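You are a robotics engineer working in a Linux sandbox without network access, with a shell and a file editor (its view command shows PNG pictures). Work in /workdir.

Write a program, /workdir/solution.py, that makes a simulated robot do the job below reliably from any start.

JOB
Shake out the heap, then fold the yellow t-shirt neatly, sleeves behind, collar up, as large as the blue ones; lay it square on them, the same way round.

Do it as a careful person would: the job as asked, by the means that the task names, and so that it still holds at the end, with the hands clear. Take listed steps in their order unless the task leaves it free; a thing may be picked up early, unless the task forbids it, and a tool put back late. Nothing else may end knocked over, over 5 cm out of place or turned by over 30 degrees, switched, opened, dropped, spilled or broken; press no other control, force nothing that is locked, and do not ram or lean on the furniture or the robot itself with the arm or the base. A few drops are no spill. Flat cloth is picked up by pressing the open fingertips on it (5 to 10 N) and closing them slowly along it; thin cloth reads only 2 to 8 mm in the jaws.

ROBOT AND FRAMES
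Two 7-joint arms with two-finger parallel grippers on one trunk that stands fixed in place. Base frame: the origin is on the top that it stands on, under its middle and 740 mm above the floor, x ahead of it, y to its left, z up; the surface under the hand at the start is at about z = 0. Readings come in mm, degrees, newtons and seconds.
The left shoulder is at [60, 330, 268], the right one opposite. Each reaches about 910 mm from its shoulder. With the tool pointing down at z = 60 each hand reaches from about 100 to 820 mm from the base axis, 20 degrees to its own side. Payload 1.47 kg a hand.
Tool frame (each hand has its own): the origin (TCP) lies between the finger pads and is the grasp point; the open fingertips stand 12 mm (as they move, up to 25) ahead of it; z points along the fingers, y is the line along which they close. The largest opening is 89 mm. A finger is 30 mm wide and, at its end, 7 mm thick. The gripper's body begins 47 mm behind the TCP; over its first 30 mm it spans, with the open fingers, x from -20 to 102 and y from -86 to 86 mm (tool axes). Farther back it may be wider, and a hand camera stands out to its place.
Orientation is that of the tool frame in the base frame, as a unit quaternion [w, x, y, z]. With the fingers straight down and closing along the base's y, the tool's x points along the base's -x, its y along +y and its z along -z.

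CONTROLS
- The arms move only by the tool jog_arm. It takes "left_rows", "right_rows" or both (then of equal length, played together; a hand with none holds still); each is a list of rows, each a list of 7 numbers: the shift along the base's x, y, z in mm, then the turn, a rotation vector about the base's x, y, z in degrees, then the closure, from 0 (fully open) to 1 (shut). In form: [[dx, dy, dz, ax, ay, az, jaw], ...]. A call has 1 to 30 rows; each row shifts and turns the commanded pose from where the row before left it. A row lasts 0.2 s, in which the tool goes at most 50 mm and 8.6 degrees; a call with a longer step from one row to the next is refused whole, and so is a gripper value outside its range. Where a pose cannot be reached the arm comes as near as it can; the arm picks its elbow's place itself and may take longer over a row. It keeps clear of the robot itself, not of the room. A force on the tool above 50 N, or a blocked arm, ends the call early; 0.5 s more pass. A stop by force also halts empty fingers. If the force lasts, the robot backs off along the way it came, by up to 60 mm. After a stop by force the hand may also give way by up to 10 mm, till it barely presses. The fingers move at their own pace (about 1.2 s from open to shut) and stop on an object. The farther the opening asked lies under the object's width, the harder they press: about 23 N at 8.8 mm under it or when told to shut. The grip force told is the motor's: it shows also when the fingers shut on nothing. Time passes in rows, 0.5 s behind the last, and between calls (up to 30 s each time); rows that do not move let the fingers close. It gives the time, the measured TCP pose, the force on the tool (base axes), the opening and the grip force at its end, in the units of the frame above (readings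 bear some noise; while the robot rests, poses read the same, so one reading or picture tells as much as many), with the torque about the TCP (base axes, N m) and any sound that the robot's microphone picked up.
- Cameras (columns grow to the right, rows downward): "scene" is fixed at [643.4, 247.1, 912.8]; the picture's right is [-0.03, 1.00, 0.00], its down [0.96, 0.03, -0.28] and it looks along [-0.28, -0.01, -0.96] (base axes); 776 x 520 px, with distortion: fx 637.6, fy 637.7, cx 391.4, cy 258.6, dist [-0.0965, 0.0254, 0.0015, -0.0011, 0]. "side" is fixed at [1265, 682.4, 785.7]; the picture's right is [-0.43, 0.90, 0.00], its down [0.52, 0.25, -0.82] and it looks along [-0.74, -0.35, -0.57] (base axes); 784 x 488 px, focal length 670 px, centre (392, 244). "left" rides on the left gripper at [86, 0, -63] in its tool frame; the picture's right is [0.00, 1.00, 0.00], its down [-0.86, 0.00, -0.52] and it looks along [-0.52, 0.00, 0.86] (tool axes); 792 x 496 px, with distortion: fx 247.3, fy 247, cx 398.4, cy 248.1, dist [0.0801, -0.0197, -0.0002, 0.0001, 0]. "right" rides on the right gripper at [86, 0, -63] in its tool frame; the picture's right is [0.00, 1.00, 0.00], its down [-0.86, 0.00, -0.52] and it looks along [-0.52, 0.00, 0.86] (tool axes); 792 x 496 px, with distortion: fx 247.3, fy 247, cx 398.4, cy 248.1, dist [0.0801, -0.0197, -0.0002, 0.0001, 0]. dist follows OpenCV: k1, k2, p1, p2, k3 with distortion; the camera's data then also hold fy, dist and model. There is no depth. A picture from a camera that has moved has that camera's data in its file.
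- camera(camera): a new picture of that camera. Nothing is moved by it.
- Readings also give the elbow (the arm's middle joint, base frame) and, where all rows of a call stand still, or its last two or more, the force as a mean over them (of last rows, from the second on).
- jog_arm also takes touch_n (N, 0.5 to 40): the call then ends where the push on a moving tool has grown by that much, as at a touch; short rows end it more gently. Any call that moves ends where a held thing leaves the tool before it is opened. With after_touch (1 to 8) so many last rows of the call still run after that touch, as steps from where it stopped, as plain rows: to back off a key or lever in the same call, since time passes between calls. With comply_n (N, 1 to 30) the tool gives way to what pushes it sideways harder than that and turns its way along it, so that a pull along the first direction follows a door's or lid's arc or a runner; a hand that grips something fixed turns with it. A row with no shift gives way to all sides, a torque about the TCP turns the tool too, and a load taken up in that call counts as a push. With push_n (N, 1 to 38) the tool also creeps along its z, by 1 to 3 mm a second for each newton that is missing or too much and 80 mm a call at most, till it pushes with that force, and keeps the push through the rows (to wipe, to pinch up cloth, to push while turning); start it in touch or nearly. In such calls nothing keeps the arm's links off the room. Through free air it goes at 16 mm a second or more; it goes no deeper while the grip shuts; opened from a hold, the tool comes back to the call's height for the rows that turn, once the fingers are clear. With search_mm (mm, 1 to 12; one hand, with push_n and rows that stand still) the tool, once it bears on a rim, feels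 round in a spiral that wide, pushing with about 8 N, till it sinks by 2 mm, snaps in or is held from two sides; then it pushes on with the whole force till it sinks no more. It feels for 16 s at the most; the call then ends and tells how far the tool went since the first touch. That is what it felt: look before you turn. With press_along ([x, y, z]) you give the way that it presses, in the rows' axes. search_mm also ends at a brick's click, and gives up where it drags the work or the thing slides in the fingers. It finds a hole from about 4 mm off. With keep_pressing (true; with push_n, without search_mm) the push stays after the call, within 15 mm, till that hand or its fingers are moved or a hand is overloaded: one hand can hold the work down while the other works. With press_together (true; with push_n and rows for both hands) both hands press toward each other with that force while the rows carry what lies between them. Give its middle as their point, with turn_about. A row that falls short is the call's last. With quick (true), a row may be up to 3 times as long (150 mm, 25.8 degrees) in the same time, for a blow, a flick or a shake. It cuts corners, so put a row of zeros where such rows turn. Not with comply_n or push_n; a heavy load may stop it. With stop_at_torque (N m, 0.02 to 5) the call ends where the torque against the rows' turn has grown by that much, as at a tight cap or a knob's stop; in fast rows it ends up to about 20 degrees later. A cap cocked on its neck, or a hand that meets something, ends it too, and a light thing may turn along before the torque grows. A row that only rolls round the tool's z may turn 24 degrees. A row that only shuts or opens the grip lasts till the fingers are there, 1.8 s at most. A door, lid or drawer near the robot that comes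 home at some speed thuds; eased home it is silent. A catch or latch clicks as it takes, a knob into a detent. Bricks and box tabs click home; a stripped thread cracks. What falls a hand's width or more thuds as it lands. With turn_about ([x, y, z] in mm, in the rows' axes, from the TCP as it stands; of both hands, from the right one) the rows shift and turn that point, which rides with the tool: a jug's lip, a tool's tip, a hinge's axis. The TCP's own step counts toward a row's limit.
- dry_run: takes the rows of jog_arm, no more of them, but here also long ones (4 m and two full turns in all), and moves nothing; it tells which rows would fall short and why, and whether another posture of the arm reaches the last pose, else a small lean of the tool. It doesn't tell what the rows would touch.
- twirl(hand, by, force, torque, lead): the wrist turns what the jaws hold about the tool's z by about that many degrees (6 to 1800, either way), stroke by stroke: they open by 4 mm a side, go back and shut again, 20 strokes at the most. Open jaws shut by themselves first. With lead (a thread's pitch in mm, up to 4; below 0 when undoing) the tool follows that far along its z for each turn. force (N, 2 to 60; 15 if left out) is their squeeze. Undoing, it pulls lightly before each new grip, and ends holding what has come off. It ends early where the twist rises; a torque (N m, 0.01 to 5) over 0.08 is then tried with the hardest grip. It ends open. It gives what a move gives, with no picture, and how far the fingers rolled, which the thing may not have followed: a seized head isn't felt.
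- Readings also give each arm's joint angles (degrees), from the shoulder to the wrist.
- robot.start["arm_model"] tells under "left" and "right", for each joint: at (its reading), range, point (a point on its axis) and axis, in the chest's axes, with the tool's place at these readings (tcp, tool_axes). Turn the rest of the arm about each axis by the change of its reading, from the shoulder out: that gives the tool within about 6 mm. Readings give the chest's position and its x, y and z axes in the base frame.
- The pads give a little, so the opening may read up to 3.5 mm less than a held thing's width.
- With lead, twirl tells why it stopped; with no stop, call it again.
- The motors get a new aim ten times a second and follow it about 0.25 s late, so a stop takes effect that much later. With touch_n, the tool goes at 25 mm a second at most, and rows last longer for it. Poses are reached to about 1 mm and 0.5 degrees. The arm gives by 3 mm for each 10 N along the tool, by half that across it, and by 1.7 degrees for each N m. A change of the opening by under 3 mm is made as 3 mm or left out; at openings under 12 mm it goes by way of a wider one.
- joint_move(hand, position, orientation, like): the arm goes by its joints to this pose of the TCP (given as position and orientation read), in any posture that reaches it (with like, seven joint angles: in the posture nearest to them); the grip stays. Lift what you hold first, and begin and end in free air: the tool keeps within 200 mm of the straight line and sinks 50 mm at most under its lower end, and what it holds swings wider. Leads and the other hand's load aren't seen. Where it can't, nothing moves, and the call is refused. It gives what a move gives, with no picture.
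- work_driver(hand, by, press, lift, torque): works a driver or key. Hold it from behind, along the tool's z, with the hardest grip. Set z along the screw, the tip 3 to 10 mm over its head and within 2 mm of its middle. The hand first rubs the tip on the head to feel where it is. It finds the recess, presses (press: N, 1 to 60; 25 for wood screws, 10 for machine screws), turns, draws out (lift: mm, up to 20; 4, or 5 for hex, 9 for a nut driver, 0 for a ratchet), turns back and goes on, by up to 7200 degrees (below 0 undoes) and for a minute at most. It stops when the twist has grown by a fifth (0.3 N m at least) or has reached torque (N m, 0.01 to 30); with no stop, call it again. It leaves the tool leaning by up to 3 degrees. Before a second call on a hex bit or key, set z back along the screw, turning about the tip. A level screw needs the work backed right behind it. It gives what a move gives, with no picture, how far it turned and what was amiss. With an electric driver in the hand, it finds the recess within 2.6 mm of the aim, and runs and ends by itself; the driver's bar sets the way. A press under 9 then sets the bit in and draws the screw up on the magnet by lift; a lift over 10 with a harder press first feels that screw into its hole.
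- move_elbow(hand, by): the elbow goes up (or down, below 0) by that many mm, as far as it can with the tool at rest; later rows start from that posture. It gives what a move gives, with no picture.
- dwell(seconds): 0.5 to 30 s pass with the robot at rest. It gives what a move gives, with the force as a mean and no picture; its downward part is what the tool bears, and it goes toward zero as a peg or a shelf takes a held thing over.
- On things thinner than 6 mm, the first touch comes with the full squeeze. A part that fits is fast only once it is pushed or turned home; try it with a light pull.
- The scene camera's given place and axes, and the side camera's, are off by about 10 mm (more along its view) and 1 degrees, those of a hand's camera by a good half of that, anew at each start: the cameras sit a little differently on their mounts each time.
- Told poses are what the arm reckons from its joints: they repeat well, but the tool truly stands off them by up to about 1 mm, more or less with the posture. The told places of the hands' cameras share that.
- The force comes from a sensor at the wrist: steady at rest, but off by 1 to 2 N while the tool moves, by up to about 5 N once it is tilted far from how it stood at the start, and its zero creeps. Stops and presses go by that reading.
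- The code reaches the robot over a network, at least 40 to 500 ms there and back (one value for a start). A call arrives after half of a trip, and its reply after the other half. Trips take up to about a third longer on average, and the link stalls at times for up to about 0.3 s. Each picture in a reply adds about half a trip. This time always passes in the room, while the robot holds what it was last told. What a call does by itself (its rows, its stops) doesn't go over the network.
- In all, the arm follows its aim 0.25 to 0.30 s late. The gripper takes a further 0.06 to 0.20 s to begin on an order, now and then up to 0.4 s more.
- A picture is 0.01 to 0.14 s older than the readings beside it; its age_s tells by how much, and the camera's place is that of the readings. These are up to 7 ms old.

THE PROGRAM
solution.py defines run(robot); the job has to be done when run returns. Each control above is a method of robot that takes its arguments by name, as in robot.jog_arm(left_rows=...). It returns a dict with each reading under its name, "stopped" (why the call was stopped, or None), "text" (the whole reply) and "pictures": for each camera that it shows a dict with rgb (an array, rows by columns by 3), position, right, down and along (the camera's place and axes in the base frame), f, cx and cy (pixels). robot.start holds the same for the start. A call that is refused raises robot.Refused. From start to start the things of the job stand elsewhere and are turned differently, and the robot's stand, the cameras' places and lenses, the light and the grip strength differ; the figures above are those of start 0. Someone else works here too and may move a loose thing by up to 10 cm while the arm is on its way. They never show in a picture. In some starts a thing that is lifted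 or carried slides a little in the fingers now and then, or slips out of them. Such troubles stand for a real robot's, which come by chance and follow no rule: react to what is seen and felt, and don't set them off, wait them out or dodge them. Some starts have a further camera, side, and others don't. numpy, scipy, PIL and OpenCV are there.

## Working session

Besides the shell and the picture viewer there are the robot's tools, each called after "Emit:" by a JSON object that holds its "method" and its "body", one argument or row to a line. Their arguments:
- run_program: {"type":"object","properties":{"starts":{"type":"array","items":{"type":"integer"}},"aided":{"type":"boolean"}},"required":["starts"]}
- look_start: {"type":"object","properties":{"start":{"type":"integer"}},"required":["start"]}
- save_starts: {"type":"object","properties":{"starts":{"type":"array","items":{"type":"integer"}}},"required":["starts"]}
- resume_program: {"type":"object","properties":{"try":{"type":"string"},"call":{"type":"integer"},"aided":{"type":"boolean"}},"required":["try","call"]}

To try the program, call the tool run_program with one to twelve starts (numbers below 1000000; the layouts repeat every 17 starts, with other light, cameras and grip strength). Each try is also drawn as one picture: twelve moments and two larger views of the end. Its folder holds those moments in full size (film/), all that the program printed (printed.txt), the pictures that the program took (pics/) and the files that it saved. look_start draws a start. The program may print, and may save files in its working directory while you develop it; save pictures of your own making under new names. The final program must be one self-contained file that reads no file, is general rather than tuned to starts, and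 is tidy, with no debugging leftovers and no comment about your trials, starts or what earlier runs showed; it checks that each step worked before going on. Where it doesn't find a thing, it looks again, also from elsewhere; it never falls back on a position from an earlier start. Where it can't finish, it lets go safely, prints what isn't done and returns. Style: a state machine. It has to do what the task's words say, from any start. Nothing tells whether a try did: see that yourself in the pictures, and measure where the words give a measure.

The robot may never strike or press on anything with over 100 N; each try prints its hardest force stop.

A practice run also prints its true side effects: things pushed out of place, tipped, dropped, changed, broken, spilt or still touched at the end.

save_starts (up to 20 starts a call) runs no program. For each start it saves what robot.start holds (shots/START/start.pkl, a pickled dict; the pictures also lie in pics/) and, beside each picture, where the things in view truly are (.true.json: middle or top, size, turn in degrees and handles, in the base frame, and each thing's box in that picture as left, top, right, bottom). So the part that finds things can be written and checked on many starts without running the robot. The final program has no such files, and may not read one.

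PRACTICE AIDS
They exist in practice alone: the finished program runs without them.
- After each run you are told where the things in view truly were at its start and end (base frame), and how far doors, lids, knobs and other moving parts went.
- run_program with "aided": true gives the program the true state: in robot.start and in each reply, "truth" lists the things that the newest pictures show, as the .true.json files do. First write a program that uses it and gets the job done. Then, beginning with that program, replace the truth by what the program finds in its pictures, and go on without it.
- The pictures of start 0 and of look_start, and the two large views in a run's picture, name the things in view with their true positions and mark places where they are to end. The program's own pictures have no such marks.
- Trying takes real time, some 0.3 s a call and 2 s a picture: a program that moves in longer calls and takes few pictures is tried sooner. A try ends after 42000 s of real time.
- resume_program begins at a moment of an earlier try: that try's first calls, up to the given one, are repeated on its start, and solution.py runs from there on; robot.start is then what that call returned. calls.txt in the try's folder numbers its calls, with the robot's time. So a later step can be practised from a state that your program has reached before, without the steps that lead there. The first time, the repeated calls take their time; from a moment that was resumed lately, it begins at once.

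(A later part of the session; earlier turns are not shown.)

View /tmp/m.jpg

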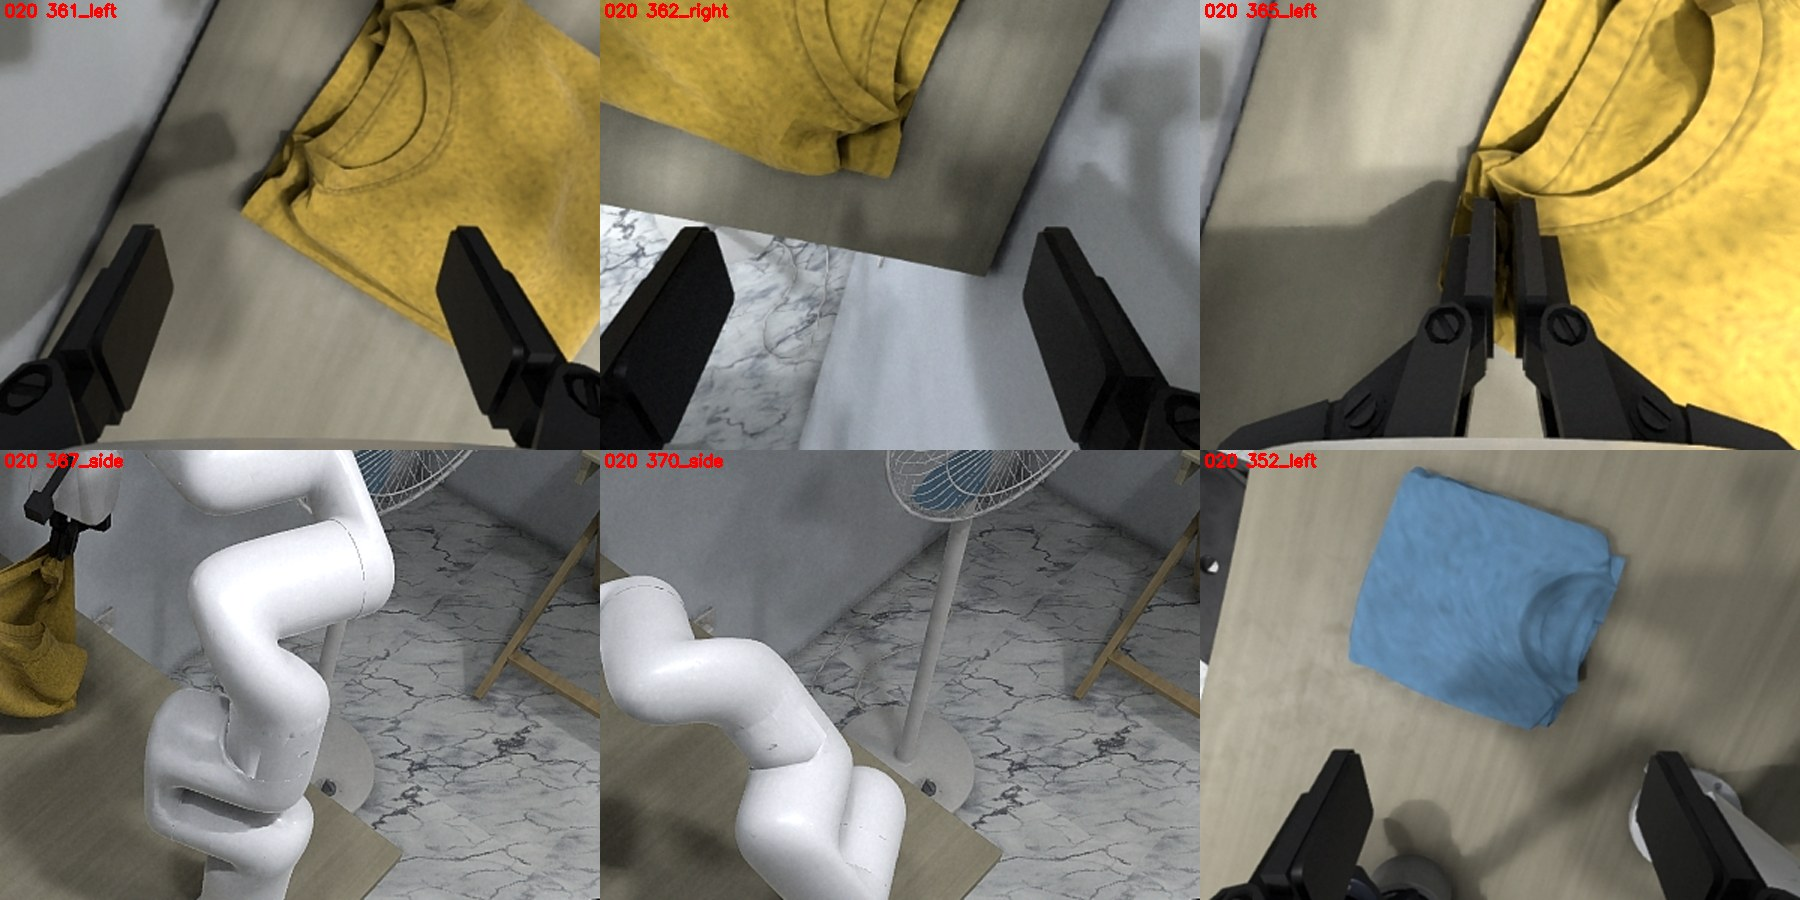

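```bash
cd /workdir && python - <<'E'
import sys; sys.path.insert(0,'dev')
from ed import edit
edit('src/f_plans.py',
("def closing_keys(place, yaw, ahead, base, swing=15):","def closing_keys(place, yaw, ahead, base, swing=15, stroke=STROKE):"),
("    beyond = place + STROKE * ahead","    beyond = place + stroke * ahead"),
("GYRATION = 86.0 ","SHOULDER_DEPTH = 22.0   # the hem may show from under the shoulders, so the jaws must reach well in to hold both\nGYRATION = 86.0 "),
('''    def grip(self, edge, outward):''','''    def grip(self, edge, outward, depth):'''),
("np.outer([-10, 15, 38], outward))","np.outer([-10, depth, 2 * depth + 10], outward))"),
("* UP, outward, 14, 25) if on_pile","* UP, outward, depth, 25) if on_pile"),
("    def edge_grips(self, outline, packet):","    def edge_grips(self, outline, packet, depth=14):"),
("packet.up))), packet.up)\n","packet.up))), packet.up, depth)\n"),
("(side, 1)), way), way) for side","(side, 1)), way), way, SHOULDER_DEPTH) for side"),
("for pair in (self.edge_grips(outline, packet)[::8], corners) if all(pair)","for pair in (self.edge_grips(outline, packet, SHOULDER_DEPTH + 2)[::8], corners)[SLANTS] if all(pair)"),
("PACKET_HEIGHT = 20.0\n","PACKET_HEIGHT = 20.0\nSLANTS = slice(1, 2)\n"),
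("        return keys + closing_keys(key(goal, turn, -4, near + 18).position, yaw + turn, goal.up, base, 35)",
 "        ahead = heading(bearing(grip.outward) + turn)\n        return keys + closing_keys(key(goal, turn, -4, near + 18).position, yaw + turn, ahead, base, 35, 0.8 * grip.opening)"),
)
edit('src/i_job.py',
('''    def lay_down(self, course, speed, homeward=False):
        self.handler.carry(course, range(2, course.count - 2), speed, homeward)
''','''    def lay_down(self, course, speed, lifted=False):
        """What has been lifted stops swinging before it is set down."""
        stages = np.arange(2, course.count - 2)
        for part in (stages[:-4], stages[-4:]) if lifted else (stages,):
            self.handler.carry(course, part, speed, homeward=lifted and part[0] == 2)
'''),("260 if move.lifted else 150, homeward=move.lifted)","260 if move.lifted else 150, move.lifted)"))
edit('dev/b1.py',('''    def lay_down(s,course,speed,homeward=False):
        if not homeward: return super().lay_down(course,speed)
        carry=s.handler.carry; carry(course,range(2,5),speed,True); s.body.look(s.cam); carry(course,range(5,course.count-2),speed,True); s.handler.let_go(course)
''',''))
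E
cat > /tmp/t3.py <<'E'
import sys; sys.path.insert(0,'/workdir/dev')
from why import *
import lib
for i in map(int,sys.argv[1:]):
  for sl in (1,0):
    lib.SLANTS=slice(sl,sl+1)
    h=handler(i); c=Carrier(h,SIZE); pile=h.room.pile; x,y,a=PACK[i]; p=Box([x,y,0],a,(204,228)); t=time.time(); out=[]; holds=c.shoulder_holds(drawn(p.corners()),p)
    for short,turn in ((0,0),(40,0),(80,0)):
      for grips in holds:
        goal=Box(pile.origin+short*heading(pile.angle+turn/2),pile.angle+turn,p.size); gate=gateway(h.bases,p.origin,goal.at((0,60))); res=[]
        for lead in (1,-1):
          for k,yaws in enumerate(itertools.product(*(g.yaws(h.bases[hand]) for hand,g in grips.items()))):
            keys={hand:grips[hand].keys(yaw,h.bases[hand])+c.lift_keys(grips,p,goal,gate,lead,hand,yaw) for hand,yaw in zip(grips,yaws)}
            d=Course(h.planner,lean_apart(keys)).draft(); b=d.cost
            if b<12000: d.polish(); res.append((d.cost,lead,k,R(yaws) if 0 else [int(wrap(y)) for y in yaws],int(b),why(d,2.4)))
        res.sort(key=by_cost); print(i,'slant',sl,short,*[r[1:] for r in res[:2]],flush=True)
E
export OPENBLAS_NUM_THREADS=1; (timeout 280 python /tmp/t3.py 3 5 13 > /tmp/a.txt & timeout 280 python /tmp/t3.py 2 9 10 > /tmp/b.txt; wait); cut -c1-290 /tmp/a.txt /tmp/b.txt
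```

```text
3 slant 1 0 (1, 2, [174, 84], 2450, 'strain 1.1 cost 6 ') (-1, 0, [-6, 84], 5287, 'strain 91.5 cost 456 r room#16 2 @4.9, pair#4 15 @13.0')
3 slant 1 40 (-1, 0, [-6, 84], 6639, 'strain 92.4 cost 484 r room#16 -1 @4.9, pair#4 14 @12.0') (-1, 2, [174, 84], 11884, 'strain 89.2 cost 536 l joint#7 0 @5.0, r room#19 1 @4.7, r joint#2 2 @4.9, pair#4 11 @12.0')
3 slant 1 80 (1, 0, [-6, 84], 5500, 'strain 1.3 cost 14 ') (1, 2, [174, 84], 2332, 'strain 97.5 cost 574 r room#18 -12 @6.3')
3 slant 0 0 (1, 1, [-51, 129], 2120, 'strain 11.2 cost 79 l room#9 17 @12.0, r room#19 18 @0.5, r miss#0 -12 @1.0') (-1, 1, [-51, 129], 6341, 'strain 90.6 cost 546 l room#24 18 @1.0, r room#16 -13 @4.9, pair#25 12 @4.7')
3 slant 0 40 (1, 0, [-51, -51], 2746, 'strain 6.7 cost 40 l room#12 17 @6.7') (-1, 1, [-51, 129], 9351, 'strain 88.7 cost 461 r room#16 -2 @4.9, pair#4 7 @12.0')
3 slant 0 80 (1, 0, [-51, -51], 3766, 'strain 95.2 cost 812 l room#24 16 @1.0, r room#20 -19 @6.5, r joint#7 0 @7.0, pair#1 4 @12.0') (1, 1, [-51, 129], 3814, 'strain 97.5 cost 873 r room#20 -14 @6.7, pair#1 6 @12.0')
5 slant 1 0 (-1, 0, [-11, 79], 8043, 'strain 87.9 cost 606 l room#13 17 @3.5, r room#16 -16 @4.9, pair#23 18 @4.6') (1, 2, [169, 79], 8488, 'strain 84.1 cost 1033 l room#11 14 @12.0, r room#19 -29 @6.3, r miss#0 -20 @7.0')
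5 slant 1 40 (1, 0, [-11, 79], 2871, 'strain 0.5 cost 11 ') (1, 3, [169, -101], 4189, 'strain 92.7 cost 2141 l room#13 -11 @6.3, r room#19 -33 @6.7, r joint#7 0 @8.0')
5 slant 1 80 (1, 2, [169, 79], 2338, 'strain 88.1 cost 637 l room#13 -6 @6.5, l own#18 15 @12.0, r room#19 14 @0.0') (1, 1, [-11, -101], 4841, 'strain 95.7 cost 1133 r room#18 -22 @6.3, r joint#7 0 @11.0')
13 slant 1 0 (-1, 0, [-6, 84], 5093, 'strain 85.1 cost 405 r room#16 1 @4.9') (-1, 2, [174, 84], 10525, 'strain 85.3 cost 413 l joint#7 0 @5.0, r room#15 3 @5.0')
13 slant 1 40 (-1, 0, [-6, 84], 10430, 'strain 86.5 cost 415 r room#16 0 @4.9') (1, 0, [-6, 84], 2265, 'strain 85.2 cost 1391 r room#16 -43 @7.0, r joint#4 3 @6.0')
13 slant 1 80 (1, 2, [174, 84], 2315, 'strain 93.3 cost 562 r room#18 -16 @6.3, r joint#2 3 @11.0') (1, 1, [-6, -96], 2865, 'strain 95.7 cost 827 r room#18 -21 @6.3, r joint#7 0 @12.0')
13 slant 0 0 (1, 0, [-51, -51], 3080, 'strain 92.7 cost 1011 l room#13 -1 @6.0, r room#20 -15 @6.4, pair#25 13 @12.0') (-1, 1, [-51, 129], 8212, 'strain 84.8 cost 1034 l room#11 8 @12.0, l joint#2 0 @11.0, r room#16 -17 @6.4, pair#25 14 @10.0')
13 slant 0 40 (1, 2, [129, -51], 4669, 'strain 85.3 cost 1504 l room#11 -11 @12.0, r room#21 -19 @6.6') (-1, 1, [-51, 129], 8788, 'strain 98.9 cost 1579 l room#11 15 @12.0, l joint#2 0 @11.0, r room#18 -25 @11.0, r joint#2 0 @6.9, pair#25 11 @6.4')
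2 slant 1 0 (1, 0, [-4, 86], 3093, 'strain 119.3 cost 1164 r room#27 -17 @6.5, cloth -3 @6.5') (-1, 2, [176, 86], 8022, 'strain 103.6 cost 1335 l joint#7 3 @5.0, r room#18 -23 @11.0, pair#24 -9 @10.0')
2 slant 1 40 (1, 3, [176, -94], 3713, 'strain 12.8 cost 59 r room#25 8 @9.0') (-1, 0, [-4, 86], 4831, 'strain 113.8 cost 1393 l joint#2 0 @11.0, r room#16 -25 @4.9, r joint#2 3 @9.0, pair#23 3 @10.0')
2 slant 1 80 (1, 2, [176, 86], 2446, 'strain 6.3 cost 40 r miss#0 -13 @0.0') (1, 1, [-4, -94], 2618, 'strain 16.0 cost 132 r room#25 10 @8.5, r joint#7 0 @7.0')
2 slant 0 0 (1, 2, [131, -49], 3628, 'strain 82.9 cost 1477 l room#11 16 @12.0, l joint#2 0 @11.0, r room#16 -32 @6.8, r miss#0 -28 @6.0, pair#4 2 @6.2') (-1, 1, [-49, 131], 3655, 'strain 132.0 cost 1823 l room#14 11 @5.0, l joint#2 0 @10.0, r room#18 -24 @11.0, r joint#2 4 @6.8, pair#6 14
2 slant 0 40 (1, 3, [131, 131], 10035, 'strain 16.0 cost 32 l joint#7 0 @1.0') (1, 0, [-49, -49], 3926, 'strain 100.2 cost 1058 l room#13 9 @6.3, r room#25 -24 @6.8, r joint#7 3 @9.0')
2 slant 0 80 (-1, 1, [-49, 131], 11443, 'strain 91.5 cost 785 r room#17 -2 @5.5, pair#25 14 @8.5') (1, 0, [-49, -49], 4171, 'strain 113.6 cost 1785 l room#13 6 @5.5, r room#17 -26 @6.6, r joint#7 0 @7.0, pair#25 10 @1.0')
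9 slant 1 0 (1, 0, [-24, 66], 2010, 'strain 0.4 cost 6 ') (1, 3, [156, -114], 3866, 'strain 84.8 cost 737 r room#16 -22 @12.5, cloth -5 @6.6')
9 slant 1 40 (1, 0, [-24, 66], 1721, 'strain 0.5 cost 7 ') (-1, 0, [-24, 66], 9411, 'strain 2.5 cost 23 ')
9 slant 1 80 (1, 1, [-24, -114], 2222, 'strain 2.2 cost 24 ') (-1, 0, [-24, 66], 10786, 'strain 8.2 cost 38 pair#1 14 @12.0')
9 slant 0 0 (1, 1, [-69, 111], 4233, 'strain 106.7 cost 2023 r room#22 -42 @6.8, pair#25 -3 @1.0, cloth 2 @6.8') (1, 0, [-69, -69], 4148, 'strain 126.2 cost 2551 l room#13 -2 @6.6, r room#24 -36 @6.8, pair#25 11 @9.0, cloth 18 @6.6')
9 slant 0 40 (1, 1, [-69, 111], 3171, 'strain 2.0 cost 11 ') (-1, 1, [-69, 111], 7613, 'strain 97.3 cost 834 l room#11 18 @12.0, l joint#2 0 @11.0, r room#17 10 @8.5, pair#4 11 @12.5')
9 slant 0 80 (1, 1, [-69, 111], 4866, 'strain 11.0 cost 40 pair#1 10 @12.0') (1, 2, [111, -69], 10827, 'strain 18.3 cost 84 pair#0 1 @12.0')
10 slant 1 0 (-1, 0, [-3, 86], 7871, 'strain 103.8 cost 1154 r room#18 -14 @11.0, pair#25 15 @10.0') (1, 2, [176, 86], 3737, 'strain 140.9 cost 1404 l room#9 11 @12.5, l joint#7 0 @0.0, r room#15 -19 @8.5, r miss#0 -24 @0.0')
10 slant 1 40 (1, 3, [176, -94], 2251, 'strain 7.8 cost 43 r room#25 15 @8.5') (-1, 2, [176, 86], 4121, 'strain 104.9 cost 1241 l joint#5 1 @5.0, r room#16 -13 @4.8, pair#24 15 @10.0')
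```

```bash
cd /workdir && python - <<'E'
import sys; sys.path.insert(0,'dev')
from ed import edit
edit('src/b_arm.py',("miss[:, 1:] += 30 * (np.abs(np.diff(winding(centres))) > np.pi)","miss[:, 1:] += 40 * np.maximum.accumulate(np.abs(np.diff(winding(centres))) > np.pi, 1)"))
E
cat > /tmp/t4.py <<'E'
import sys; sys.path.insert(0,'/workdir/dev')
from why import *
import lib
for i in map(int,sys.argv[1:]):
    h=handler(i); c=Carrier(h,SIZE); pile=h.room.pile; x,y,a=PACK[i]; p=Box([x,y,0],a,(204,228)); t=time.time(); out=[]; holds=c.shoulder_holds(drawn(p.corners()),p); shown=0
    for short,turn in ((0,0),(40,0),(80,0)):
      for grips in holds:
        goal=Box(pile.origin+short*heading(pile.angle+turn/2),pile.angle+turn,p.size); gate=gateway(h.bases,p.origin,goal.at((0,60))); res=[]
        for lead in (1,):
          for k,yaws in enumerate(itertools.product(*(g.yaws(h.bases[hand]) for hand,g in grips.items()))):
            keys={hand:grips[hand].keys(yaw,h.bases[hand])+c.lift_keys(grips,p,goal,gate,lead,hand,yaw) for hand,yaw in zip(grips,yaws)}
            d=Course(h.planner,lean_apart(keys)).draft(); b=d.cost
            d.polish(); res.append((d.cost,lead,k,int(b),why(d,2.4),d))
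        res.sort(key=by_cost); print(i,short,*[r[1:-1] for r in res[:3]],flush=True)
        if res[0][-1].strain<4 and not shown and i in(3,9):
            d=res[0][-1]; describe(d); shown=1
            for k in (5,6,7,8,11): j=np.abs(d.stages-k).argmin(); ce=h.body.arms['right'].spheres(d.postures['right'][j:j+1])[0]; print('   key',k,np.degrees(d.postures['right'][j]).round(),'elbow',ce[10].round(),'wrist',ce[18].round())
E
export OPENBLAS_NUM_THREADS=1; (timeout 280 python /tmp/t4.py 3 5 13 4 > /tmp/a.txt & timeout 280 python /tmp/t4.py 2 9 10 6 > /tmp/b.txt; wait); cut -c1-290 /tmp/a.txt /tmp/b.txt
```

```text
3 0 (1, 2, 2450, 'strain 1.1 cost 6 ') (1, 0, 2780, 'strain 1.2 cost 13 ') (1, 3, 9961, 'strain 157.3 cost 8674 r room#18 -36 @6.7, pair#4 1 @12.0')
  COURSE strain 1.1 cost 6.4 32 stages
     0 l [507. 124. 119.] yaw -169 lean 19 to  -43 | r [614.  -6. 119.] yaw   97 lean 19 to  139 |
     1 l [507. 124.  12.] yaw -175 lean  9 to  -38 | r [614.  -6.  13.] yaw   93 lean 12 to  125 |
     2 l [472.  80.  71.] yaw -175 lean 11 to  -20 | r [563. -32.  71.] yaw   89 lean 14 to  151 |
     3 l [396.  19. 181.] yaw -169 lean 23 to  -37 | r [487. -93. 178.] yaw   85 lean 18 to  166 |
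     4 l [363.  -2. 268.] yaw -169 lean 34 to  -47 | r [ 455. -113.  263.] yaw   86 lean 15 to  161 |
     5 l [ 82. 148. 291.] yaw -141 lean 13 to   37 | r [224. 122. 294.] yaw  124 lean 21 to  151 |
     6 l [-51. 172. 293.] yaw -149 lean 13 to   44 | r [ 91. 144. 294.] yaw  121 lean 13 to  149 |
     7 l [-411.  192.  262.] yaw -176 lean 13 to  -92 | r [-309.   89.  265.] yaw  118 lean 48 to -150 |
     8 l [-405.  193.  222.] yaw -176 lean 15 to  -73 | r [-305.   89.  227.] yaw  111 lean 51 to -150 |
     9 l [-331.  265.  152.] yaw -173 lean 17 to  -32 | r [-231.  161.  151.] yaw   94 lean 34 to -171 |
     10 l [-275.  319.   94.] yaw -172 lean 24 to  -33 | r [-174.  215.   93.] yaw   93 lean 34 to  167 |
     11 l [-251.  342.   68.] yaw -165 lean 41 to  -33 | r [-150.  238.   67.] yaw  108 lean 37 to  157 |
     12 l [-250.  387.   68.] yaw -167 lean 28 to  -31 | r [-106.  238.   67.] yaw  110 lean 25 to  156 |
     13 l [-250.  387.  171.] yaw -171 lean 30 to  -38 | r [-106.  238.  168.] yaw  105 lean 16 to  116 |
   key 5 [  9.  -1.  49. 105.  22.  77. -72.] elbow [ 108. -302.  562.] wrist [265.  14. 551.]
   key 6 [ 15. -12.  59. 109.  23.  74. -53.] elbow [  45. -304.  566.] wrist [114.  43. 557.]
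   key 7 [57. 34. 70. 99. 18. 66. -2.] elbow [ 137. -138.  484.] wrist [-99. 121. 451.]
   key 8 [ 58.  36.  66. 103.  20.  63.   4.] elbow [ 143. -131.  475.] wrist [-91. 125. 408.]
   key 11 [ 51.  42.  55. 119.   2.  16. -23.] elbow [ 188. -131.  451.] wrist [ -2. 101. 265.]
3 40 (1, 0, 3205, 'strain 1.0 cost 13 ') (1, 1, 6068, 'strain 16.0 cost 35 r joint#7 0 @7.0') (1, 3, 3584, 'strain 4.9 cost 36 r miss#0 -13 @2.0')
3 80 (1, 0, 2848, 'strain 1.7 cost 21 ') (1, 1, 6797, 'strain 17.5 cost 153 r room#17 17 @11.0, r joint#7 0 @7.0, pair#0 2 @12.0') (1, 3, 6447, 'strain 20.3 cost 205 l room#13 10 @6.7, r joint#7 4 @12.0, pair#1 -1 @12.0')
5 0 (1, 1, 16943, 'strain 226.2 cost 9280 l room#24 6 @0.0, r room#19 -45 @6.9, r joint#7 1 @9.0') (1, 0, 11030, 'strain 170.0 cost 9750 l room#11 -18 @12.0, l joint#2 0 @11.0, r room#19 -41 @6.7, r joint#4 1 @0.0') (1, 2, 17659, 'strain 170.5 cost 10554 l room#11 -39 @12.0, l joint#2 0 @1
5 40 (1, 0, 4626, 'strain 17.8 cost 1091 l room#25 18 @0.0, l joint#3 0 @5.5, r room#15 2 @7.0, r miss#0 -12 @0.0') (1, 2, 14544, 'strain 180.6 cost 8690 l joint#7 0 @4.0, r room#19 -34 @6.8, r miss#0 -22 @6.0') (1, 3, 13615, 'strain 176.6 cost 9112 l room#13 -12 @6.7, l joint#7 0 @1.0, r 
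5 80 (1, 0, 3598, 'strain 0.4 cost 10 ') (1, 3, 13399, 'strain 171.7 cost 9885 l room#13 -14 @6.5, l own#18 9 @12.0, l joint#4 0 @12.0, r room#18 -38 @6.7') (1, 2, 12032, 'strain 178.7 cost 10691 l room#19 -10 @6.0, l joint#7 0 @0.0, r room#20 -37 @6.7, pair#12 -23 @13.0')
13 0 (1, 2, 13093, 'strain 160.3 cost 9356 l room#9 12 @12.0, l joint#7 0 @1.0, r room#18 -37 @11.0, r joint#4 0 @0.0, r miss#0 -28 @6.0, pair#3 18 @6.1') (1, 3, 12914, 'strain 168.9 cost 9620 r room#20 -39 @6.7, r joint#7 2 @7.0') (1, 1, 13474, 'strain 195.3 cost 10015 l room#13 18 @6.4, 
13 40 (1, 3, 12597, 'strain 161.8 cost 10891 l room#13 1 @6.7, l joint#7 0 @0.5, r room#17 -43 @11.0, pair#12 -25 @13.0') (1, 1, 11926, 'strain 157.6 cost 11209 l room#13 -0 @6.7, r room#19 -30 @6.6, pair#25 6 @9.0') (1, 0, 12235, 'strain 177.8 cost 11519 l room#13 -19 @6.3, l joint#7 0 @8
13 80 (1, 0, 1270, 'strain 0.8 cost 19 ') (1, 3, 11013, 'strain 162.5 cost 9786 l room#13 -17 @6.3, r room#18 -39 @6.7, r joint#7 3 @8.0, pair#16 15 @9.0') (1, 2, 12025, 'strain 171.2 cost 9950 l room#19 -2 @6.0, r room#20 -42 @6.7')
4 0 (1, 2, 11342, 'strain 140.6 cost 1563 l room#11 -2 @12.0, r room#13 -67 @8.0, r joint#4 3 @0.0, pair#4 15 @13.0') (1, 3, 12198, 'strain 166.5 cost 9583 l room#11 -2 @12.0, l joint#2 1 @11.0, r room#18 -30 @6.6, pair#17 8 @8.0') (1, 0, 11358, 'strain 184.1 cost 9795 l room#25 13 @1.0, r
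4 40 (1, 0, 3577, 'strain 16.5 cost 128 r room#19 8 @0.0, r miss#0 -24 @0.0, pair#25 3 @6.0') (1, 3, 3196, 'strain 16.0 cost 144 r joint#7 0 @8.0') (1, 1, 9734, 'strain 21.4 cost 165 r room#19 15 @0.5, r joint#4 -2 @5.0, r miss#0 -11 @0.0')
4 80 (1, 2, 5194, 'strain 16.0 cost 48 l joint#7 0 @0.0, r miss#0 -21 @0.0') (1, 0, 661, 'strain 8.6 cost 56 r miss#0 -23 @0.0, pair#1 14 @12.0') (1, 3, 3134, 'strain 9.4 cost 66 l room#14 12 @6.5, l joint#1 4 @10.0')
2 0 (1, 2, 11150, 'strain 160.9 cost 10124 l joint#7 0 @0.0, r room#23 -44 @6.7') (1, 0, 11172, 'strain 160.6 cost 10160 l room#13 16 @6.7, r room#23 -48 @6.7') (1, 1, 12039, 'strain 173.2 cost 10680 r room#22 -33 @6.7')
2 40 (1, 2, 7090, 'strain 166.7 cost 6768 l room#13 12 @6.5, r room#16 -20 @8.0, r joint#4 -1 @0.0, r miss#0 -24 @2.0') (1, 3, 10410, 'strain 201.3 cost 9596 l room#9 8 @12.0, r room#18 -56 @8.5, r joint#4 -2 @0.0, r miss#0 -12 @0.5, pair#3 13 @12.0') (1, 0, 11318, 'strain 172.5 cost 10075
2 80 (1, 3, 1948, 'strain 10.5 cost 37 r room#25 11 @8.0') (1, 1, 3832, 'strain 16.0 cost 109 r room#25 4 @7.0') (1, 2, 10766, 'strain 165.1 cost 8363 l room#9 14 @12.0, r room#21 -41 @6.8, pair#5 -19 @9.0')
9 0 (1, 0, 2010, 'strain 0.4 cost 7 ') (1, 1, 7935, 'strain 219.4 cost 7451 l room#9 7 @12.5, l joint#7 4 @12.0, r room#25 -37 @8.5, r joint#4 -14 @4.2, r miss#0 -51 @5.0, pair#3 -17 @13.0') (1, 2, 11296, 'strain 159.5 cost 8320 l room#11 9 @12.0, l joint#7 0 @0.0, r room#18 -49 @7.0, pair
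  COURSE strain 0.4 cost 6.8 32 stages
     0 l [588.  10. 120.] yaw  -22 lean 19 to  -65 | r [ 650. -148.  117.] yaw   64 lean 14 to  127 |
     1 l [588.  10.  14.] yaw  -20 lean 14 to  -45 | r [ 650. -148.   11.] yaw   64 lean  6 to  133 |
     2 l [541. -21.  72.] yaw  -19 lean 17 to  -28 | r [ 594. -157.   70.] yaw   60 lean 15 to  141 |
     3 l [451. -55. 181.] yaw  -33 lean 25 to  -31 | r [ 503. -191.  179.] yaw   64 lean 19 to  178 |
     4 l [397. -50. 269.] yaw  -22 lean 37 to  -54 | r [ 455. -184.  266.] yaw   67 lean 21 to -152 |
     5 l [ 82. 158. 287.] yaw   33 lean 28 to   31 | r [223. 121. 285.] yaw  102 lean 14 to -108 |
     6 l [-121.  202.  303.] yaw   49 lean 49 to  -11 | r [ 23. 183. 300.] yaw  135 lean 24 to  -13 |
     7 l [-305.   47.  263.] yaw   39 lean 34 to  -42 | r [-178.  -23.  271.] yaw  140 lean 52 to  -93 |
     8 l [-291.   44.  224.] yaw   39 lean 37 to  -40 | r [-163.  -27.  232.] yaw  134 lean 50 to  -91 |
     9 l [-241.  133.  154.] yaw   23 lean 30 to  -35 | r [-113.   63.  155.] yaw  103 lean 24 to  -90 |
     10 l [-203.  201.   93.] yaw   21 lean 19 to  -20 | r [-76. 131.  91.] yaw  103 lean 17 to -148 |
     11 l [-187.  230.   65.] yaw   19 lean 27 to  -24 | r [-59. 160.  62.] yaw  110 lean 22 to -174 |
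     12 l [-200.  273.   65.] yaw   18 lean 14 to  -19 | r [-16. 173.  63.] yaw  111 lean 13 to -146 |
     13 l [-200.  273.  168.] yaw   20 lean 18 to  -35 | r [-16. 173. 165.] yaw  129 lean  4 to   -8 |
   key 5 [ 21.  24.  63.  84. -18.  98. -17.] elbow [ 201. -240.  516.] wrist [236. 108. 567.]
   key 6 [ 58.  29.  65.  80. -43. 104. -17.] elbow [ 127. -156.  501.] wrist [-49. 142. 570.]
   key 7 [ 65.  40.  67.  85.   2. 114.  12.] elbow [ 122. -110.  461.] wrist [-107.  158.  477.]
   key 8 [ 63.  39.  65.  92.  -0. 109.  14.] elbow [ 128. -117.  467.] wrist [-104.  148.  446.]
   key 11 [ 37.  36.  62. 121. -14.  42.  -7.] elbow [ 211. -176.  475.] wrist [ 60.  97. 310.]
9 40 (1, 2, 2093, 'strain 0.4 cost 7 ') (1, 0, 2507, 'strain 0.4 cost 8 ') (1, 1, 2897, 'strain 38.0 cost 315 r room#25 -15 @7.0, r joint#7 2 @8.0, r miss#0 -11 @6.0')
9 80 (1, 2, 3517, 'strain 16.0 cost 51 l joint#7 0 @0.0, pair#1 14 @12.0') (1, 0, 2776, 'strain 14.0 cost 72 r room#23 13 @11.0, pair#1 6 @12.0') (1, 1, 1865, 'strain 41.0 cost 371 l room#13 17 @5.5, r room#25 -18 @8.5, r joint#7 0 @8.0')
10 0 (1, 2, 10479, 'strain 178.5 cost 7751 l room#13 -9 @6.3, l joint#7 0 @0.0, r room#14 -34 @9.0, r joint#4 -1 @0.0, r miss#0 -11 @0.0, pair#16 4 @8.5') (1, 3, 12687, 'strain 161.5 cost 9110 l room#13 -15 @6.5, r room#18 -48 @7.0, r joint#4 1 @0.0, pair#17 17 @6.0') (1, 0, 10945, 'strain
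10 40 (1, 0, 3713, 'strain 1.8 cost 15 ') (1, 3, 4190, 'strain 5.4 cost 35 ') (1, 2, 565, 'strain 16.8 cost 91 r room#19 3 @2.0, r joint#4 2 @2.0, r miss#0 -12 @2.0')
10 80 (1, 2, 3481, 'strain 0.4 cost 9 ') (1, 3, 1430, 'strain 18.6 cost 135 r room#25 1 @7.0, r joint#4 1 @0.0') (1, 1, 4550, 'strain 72.9 cost 756 l room#9 1 @12.0, l own#25 11 @13.0, r room#25 -37 @6.8, r joint#7 0 @7.0, r miss#0 -13 @0.0')
6 0 (1, 2, 2771, 'strain 0.3 cost 5 ') (1, 0, 1581, 'strain 0.4 cost 6 ') (1, 3, 5747, 'strain 9.4 cost 42 r room#25 12 @8.5')
6 40 (1, 0, 3906, 'strain 1.7 cost 11 ') (1, 2, 4965, 'strain 3.2 cost 14 ') (1, 1, 4338, 'strain 15.4 cost 95 r room#25 5 @7.0, pair#0 14 @12.0')
6 80 (1, 0, 6343, 'strain 19.4 cost 121 pair#1 0 @12.0') (1, 2, 7122, 'strain 26.6 cost 176 pair#2 -6 @12.5') (1, 1, 5050, 'strain 53.8 cost 768 r room#25 -12 @7.0, r joint#4 -0 @0.0, pair#0 -26 @12.0')
```

```bash
cd /workdir && python - <<'E'
import sys; sys.path.insert(0,'dev')
from ed import edit
s=open('src/f_plans.py').read()
a=s.index('def gateway('); b=s.index('def trailed(')
s=s[:a]+'''Gate = collections.namedtuple("Gate", "hand middle way")


def gateway(feet, start, goal):
    """The gate between the pole and an arm's foot that a way leads through, and its direction there; or None."""
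    for hand, foot in feet.items():
        across = unit(np.cross(UP, foot))
        before, after = across @ start, across @ goal
        if before * after < 0 and -10 < (start + (goal - start) * before / (before - after)) @ unit(foot) < norm(foot) + 150:
            return Gate(hand, foot / 2, across * np.sign(after))
    return None


'''+s[b:]
open('src/f_plans.py','w').write(s)
edit('src/f_plans.py',
('''            course = self.handler.plan(grips, *(functools.partial(self.lift_keys, grips, packet, goal, gate, lead)
                                                for lead in ((1, -1) if gate else (0,))))
''','''            course = self.handler.plan(grips, functools.partial(self.lift_keys, grips, packet, goal, gate))
'''),
("def lift_keys(self, grips, packet, goal, gate, lead, hand, yaw):","def lift_keys(self, grips, packet, goal, gate, hand, yaw):"),
("It passes a gate edge on, with the left hand (1) or the right one (-1) in the lead.","It passes a gate edge on; the arm that has to reach round the pole follows, and keeps its wrist near the gate."),
('''            return leaning_key(place, yaw + turned, 0 * UP, base, (15 + 0.2 * z, 28 + 0.14 * z, 25 + 0.1 * z), roam)
''','''            beyond = at_height(place - gate.middle, 0) if gate and gate.hand != hand and frame is goal else 0 * UP
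            return Key(place, yaw + turned, np.array([15, 28, 25]) + np.array([0.2, 0.14, 0.1]) * z + easy_lean(place - base) * np.array([1, 1, 0]),
                       unit(beyond) * min(0.15 * norm(beyond), 45), roam)
'''),
("            turned = line_angle(lead * gate[1], 0 * UP) - line\n            keys.append(key(Frame(gate[0] + step * gate[1],",
 "            turned = line_angle(gate.way if gate.hand == \"left\" else -gate.way, 0 * UP) - line\n            keys.append(key(Frame(gate.middle + step * gate.way,"),
("centres[:2] = middle, gate[0]","centres[:2] = middle, gate.middle"))
edit('src/e_moves.py',("def plan(self, grips, *designs):","def plan(self, grips, design):"),("A design gives","The design gives"),
("for design, *yaws in itertools.product(designs, *(grip.yaws","for yaws in itertools.product(*(grip.yaws"))
E
sed -i 's/gate,lead,hand/gate,hand/; s/if res\[0\]\[-1\].strain<4 and not shown and i in(3,9)/if 0/' /tmp/t4.py
export OPENBLAS_NUM_THREADS=1; (timeout 280 python /tmp/t4.py 3 5 13 4 12 > /tmp/a.txt & timeout 280 python /tmp/t4.py 2 9 10 16 7 > /tmp/b.txt; wait); cut -c1-250 /tmp/a.txt /tmp/b.txt
```

```text
3 0 (1, 3, 778, 'strain 0.3 cost 5 ') (1, 1, 1141, 'strain 1.0 cost 7 ') (1, 0, 1672, 'strain 3.1 cost 16 ')
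3 40 (1, 3, 1746, 'strain 3.1 cost 8 ') (1, 1, 1525, 'strain 3.1 cost 11 ') (1, 0, 1991, 'strain 1.8 cost 24 ')
3 80 (1, 2, 3301, 'strain 8.9 cost 48 l room#25 16 @11.0, pair#4 13 @12.5') (1, 1, 3848, 'strain 17.9 cost 118 r room#18 18 @11.0, pair#0 2 @12.0') (1, 3, 1814, 'strain 26.2 cost 197 r room#14 18 @13.0, pair#1 -6 @12.0')
5 0 (1, 0, 1772, 'strain 0.5 cost 9 ') (1, 3, 8203, 'strain 4.6 cost 21 ') (1, 2, 7086, 'strain 6.7 cost 28 r miss#0 -19 @0.0')
5 40 (1, 3, 5557, 'strain 0.5 cost 9 ') (1, 2, 4819, 'strain 4.3 cost 41 ') (1, 1, 3127, 'strain 21.9 cost 121 r room#25 -2 @13.0')
5 80 (1, 0, 2430, 'strain 3.2 cost 21 ') (1, 3, 2966, 'strain 2.9 cost 29 ') (1, 2, 2751, 'strain 16.0 cost 70 l joint#7 0 @0.0, r joint#4 4 @0.0')
13 0 (1, 2, 3936, 'strain 0.4 cost 4 ') (1, 0, 1855, 'strain 1.0 cost 7 ') (1, 3, 1639, 'strain 16.0 cost 112 r room#25 11 @13.0, r joint#7 0 @7.0')
13 40 (1, 3, 2231, 'strain 16.0 cost 30 r joint#7 0 @8.0') (1, 1, 2051, 'strain 18.1 cost 81 r room#25 2 @13.0, r joint#4 4 @0.0, r miss#0 -12 @0.0') (1, 2, 2413, 'strain 60.9 cost 329 l room#9 -6 @12.0, l miss#0 -12 @4.2')
13 80 (1, 2, 2511, 'strain 0.4 cost 6 ') (1, 1, 1784, 'strain 1.7 cost 13 ') (1, 0, 454, 'strain 0.7 cost 18 ')
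4 0 (1, 2, 1712, 'strain 0.4 cost 4 ') (1, 0, 912, 'strain 1.0 cost 6 ') (1, 1, 3275, 'strain 1.0 cost 7 ')
4 40 (1, 3, 1111, 'strain 0.4 cost 6 ') (1, 0, 2090, 'strain 13.9 cost 62 r room#19 6 @0.0, r miss#0 -23 @0.0') (1, 1, 881, 'strain 12.3 cost 134 l room#13 9 @6.5, l joint#7 1 @12.0, r room#18 10 @13.0, r joint#4 3 @0.0')
4 80 (1, 2, 2013, 'strain 0.4 cost 7 ') (1, 1, 937, 'strain 1.0 cost 14 ') (1, 0, 296, 'strain 1.2 cost 18 ')
12 0 (1, 2, 522, 'strain 0.4 cost 4 ') (1, 0, 617, 'strain 1.0 cost 6 ') (1, 3, 478, 'strain 16.0 cost 32 r joint#7 0 @7.0')
12 40 (1, 0, 1012, 'strain 0.9 cost 7 ') (1, 3, 468, 'strain 3.1 cost 11 ') (1, 2, 728, 'strain 4.4 cost 12 ')
12 80 (1, 0, 498, 'strain 0.6 cost 17 ') (1, 2, 1006, 'strain 16.0 cost 31 l joint#7 0 @0.0') (1, 3, 1060, 'strain 6.1 cost 41 l room#14 18 @6.4')
2 0 (1, 2, 373, 'strain 0.3 cost 4 ') (1, 0, 726, 'strain 0.4 cost 4 ') (1, 1, 1171, 'strain 8.2 cost 34 r room#25 14 @9.5')
2 40 (1, 0, 1178, 'strain 0.4 cost 4 ') (1, 3, 602, 'strain 1.9 cost 11 ') (1, 2, 277, 'strain 9.4 cost 47 r room#19 12 @1.5, r miss#0 -22 @2.0')
2 80 (1, 0, 874, 'strain 0.4 cost 7 ') (1, 3, 1034, 'strain 2.7 cost 13 ') (1, 2, 1252, 'strain 4.6 cost 14 r miss#0 -11 @0.0')
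9 0 (1, 2, 815, 'strain 0.7 cost 6 ') (1, 0, 660, 'strain 0.4 cost 6 ') (1, 3, 1005, 'strain 11.2 cost 31 r room#25 10 @8.0')
9 40 (1, 2, 1147, 'strain 0.4 cost 6 ') (1, 0, 1330, 'strain 0.6 cost 6 ') (1, 1, 1292, 'strain 4.3 cost 13 ')
9 80 (1, 0, 2007, 'strain 8.2 cost 28 pair#1 14 @12.0') (1, 1, 2380, 'strain 4.0 cost 31 ') (1, 3, 2398, 'strain 16.0 cost 38 l joint#7 0 @0.0')
10 0 (1, 0, 977, 'strain 0.4 cost 6 ') (1, 1, 2085, 'strain 8.8 cost 41 r room#25 13 @9.5') (1, 2, 1150, 'strain 14.2 cost 45 l joint#7 1 @0.0')
10 40 (1, 0, 1242, 'strain 0.4 cost 7 ') (1, 2, 306, 'strain 0.4 cost 10 ') (1, 3, 2144, 'strain 1.9 cost 17 ')
10 80 (1, 1, 2928, 'strain 0.6 cost 11 ') (1, 3, 993, 'strain 3.7 cost 18 ') (1, 0, 2545, 'strain 2.6 cost 25 ')
16 0 (1, 0, 1267, 'strain 1.0 cost 8 ') (1, 1, 673, 'strain 1.1 cost 9 ') (1, 2, 2272, 'strain 2.2 cost 12 ')
16 40 (1, 3, 2007, 'strain 0.3 cost 7 ') (1, 2, 1191, 'strain 3.1 cost 11 ') (1, 1, 1427, 'strain 1.0 cost 16 ')
16 80 (1, 0, 2170, 'strain 0.9 cost 13 ') (1, 3, 1365, 'strain 5.3 cost 26 ') (1, 1, 890, 'strain 7.7 cost 35 r room#25 17 @11.0, r miss#0 -13 @11.0, pair#4 15 @13.0')
7 0 (1, 2, 628, 'strain 0.4 cost 4 ') (1, 3, 701, 'strain 0.6 cost 6 ') (1, 0, 428, 'strain 5.5 cost 13 ')
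7 40 (1, 2, 384, 'strain 0.5 cost 5 ') (1, 0, 583, 'strain 0.6 cost 6 ') (1, 3, 1118, 'strain 7.3 cost 26 r room#25 16 @8.0')
7 80 (1, 2, 1257, 'strain 5.0 cost 22 r miss#0 -12 @0.0') (1, 0, 2240, 'strain 2.5 cost 31 ') (1, 3, 1167, 'strain 16.0 cost 40 r joint#7 0 @13.0')
```

```bash
cd /workdir && cat > q/t02.py <<'E'
lib.SLANTS=slice(1,2)
L=Lab(robot,3,485,-2,39); L.go(most=3); L.body.look('scene')
E
cat > q/t03.py <<'E'
lib.SLANTS=slice(0,1)
L=Lab(robot,3,485,-2,39); L.go(most=3); L.body.look('scene')
E
```

```text
(no output)
```

Emit:
{"method": "resume_program", "body": {
  "try": "019_start3",
  "call": 256,
  "aided": true
}}

```text
start 3: the program ran to its end; ended at 567 s after 35 calls; force stops 0; side effects: none; picture: runs/021_start3/film.png
truly, at the start (base frame, mm): yellow t-shirt middle [177.0, -116.0, 35.0], its own corners (two of the hem, then the upper outer ends) [[100.0, -139.0, 2.0], [167.0, -93.0, 1.0], [227.0, -203.0, 1.0], [95.0, -68.0, 3.0]], the middle of its top edge [282.0, -132.0, 2.0], 18% lying open
truly, at the end (base frame, mm): yellow t-shirt middle [-272.0, 239.0, 56.0], its own corners (two of the hem, then the upper outer ends) [[-199.0, 344.0, 52.0], [-157.0, 274.0, 58.0], [-272.0, 186.0, 57.0], [-319.0, 251.0, 50.0]], the middle of its top edge [-189.0, 309.0, 47.0], 26% lying open; folded blue t-shirt middle [-262.0, 231.0, 31.0], turned -46.0 degrees; folded blue t-shirt middle [-265.0, 231.0, 10.0], turned -48.0 degrees
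46, 64] lean 10 r[610, 0, 13]>[-155, 243, 66] lean 11
14 joint_move left  | think 5.6 real 17/100 t 531.5(+7.7)  l[-52, 170, 250] w88.7 f1 r[428, 16, 302] w88.3 f1 dq 3
15 joint_move left  | think 0.0 real 7/107 t 534.1(+2.6)  l[197, 230, 155] w88.7 f1 r[427, 16, 302] w88.3 f1 dq 2
16 joint_move left  | think 0.0 real 5/112 t 536.0(+1.9)  l[506, 132, 144] w88.7 f0 r[428, 16, 302] w88.3 f1 dq 4
17 joint_move right  | think 0.0 real 7/119 t 538.7(+2.7)  l[505, 132, 143] w88.7 f1 r[615, -3, 142] w88.3 f0 dq 1
  DRY every row is in reach
18 camera left  | think 0.0 real 2/133 t 538.7(+0.0) 
  AIM left [-7.5  4.5] 0s
19 camera right  | think 0.4 real 3/136 t 538.7(+0.0) 
  AIM right [ 1.5 -4.5] 0s
20 jog_arm 4  | think 0.3 real 23/159 t 544.6(+5.9)  l[502, 131, 39] w56.0 f0 r[614, -9, 41] w56.4 f0
21 jog_arm 4 push | think 0.0 real 72/231 t 546.7(+2.1)  l[505, 110, 34] w15.6 f2 r[593, -11, 34] w14.8 f3
  PINCH l w15.6 z10 r w14.8 z10 0s
22 camera left  | think 0.0 real 8/239 t 546.7(+0.0) 
23 jog_arm 25  | think 0.0 real 227/465 t 553.3(+6.6)  l[-407, 207, 288] w6.1 f1 r[-297, 109, 278] w6.1 f1
24 jog_arm 9  | think 0.0 real 102/567 t 556.5(+3.2)  l[-252, 351, 88] w6.1 f1 r[-141, 238, 86] w5.1 f1
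25 camera side  | think 0.0 real 5/572 t 556.5(+0.0) 
26 jog_arm 7  | think 0.0 real 42/614 t 559.0(+2.5)  l[-246, 392, 192] w88.7 f0 r[-102, 235, 192] w88.3 f0
checking the folded shirt
27 joint_move right  | think 0.2 real 6/620 t 562.2(+3.2)  l[-246, 392, 192] w88.7 f0 r[211, -16, 316] w88.3 f0 dq 4
28 joint_move left  | think 0.0 real 3/623 t 563.8(+1.6)  l[-257, 337, 240] w88.7 f0 r[211, -16, 316] w88.3 f0 dq 1
29 joint_move left  | think 0.0 real 3/627 t 565.5(+1.7)  l[-206, 211, 301] w88.7 f1 r[211, -16, 316] w88.3 f0 dq 3
30 camera left  | think 0.0 real 2/628 t 565.5(+0.0) 
31 camera right  | think 0.0 real 2/630 t 565.5(+0.0) 
32 camera scene  | think 0.0 real 2/631 t 565.5(+0.0) 
  PACKET at [-13.6   8.3] turn -3.1 size [206.  227.9] want [213.2 240.5] misfit 16 {'size': 0.63, 'sticking out': 0.59, 'corners': 0.48, 'collar': 0.44} own [-265.1  249.2] 38.5 pile [-262.3  233.5] 41.5 clock 622
    TRUE {'centre': [-272.0, 239.0, 56.0], 'size': None, 'yaw': None, 'top_z': 79.0, 'neck': [-189.0, 309.0, 47.0], 'corners': [[-125.0, 252.0, 50.0], [-229.0, 387.0, 46.0], [-415.0, 248.0, 55.0], [-293.0, 97.0, 59.0]]} BLUE [-262.0, 231.0, 31.0] 44.0
33 camera side  | think 0.8 real 3/636 t 565.5(+0.0) 
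34 camera scene  | think 0.0 real 2/637 t 565.5(+0.0) 
END 16:50:02
```

```bash
cd /workdir && ls runs/021_start3/pics | grep png | tr '\n' ' '; P=021_start3/pics; python - <<'E'
import glob,subprocess
f=sorted(glob.glob('/workdir/runs/021_start3/pics/*.png')); n=[x.split('/runs/')[1] for x in f]
left=[x for x in n if 'left' in x]; side=[x for x in n if 'side' in x]
subprocess.run(['python','dev/z.py','2','800',left[-2]+':200,150,600,450',left[-1]+':220,80,580,350',side[-1]+':100,0,400,225',side[-2]+':100,0,400,225'])
E
```

```text
303_left.png 305_right.png 306_scene.png 308_right.png 309_left.png 310_scene.png 316_left.png 317_right.png 320_left.png 324_side.png 329_left.png 330_right.png 331_scene.png 332_side.png 333_scene.png 
```

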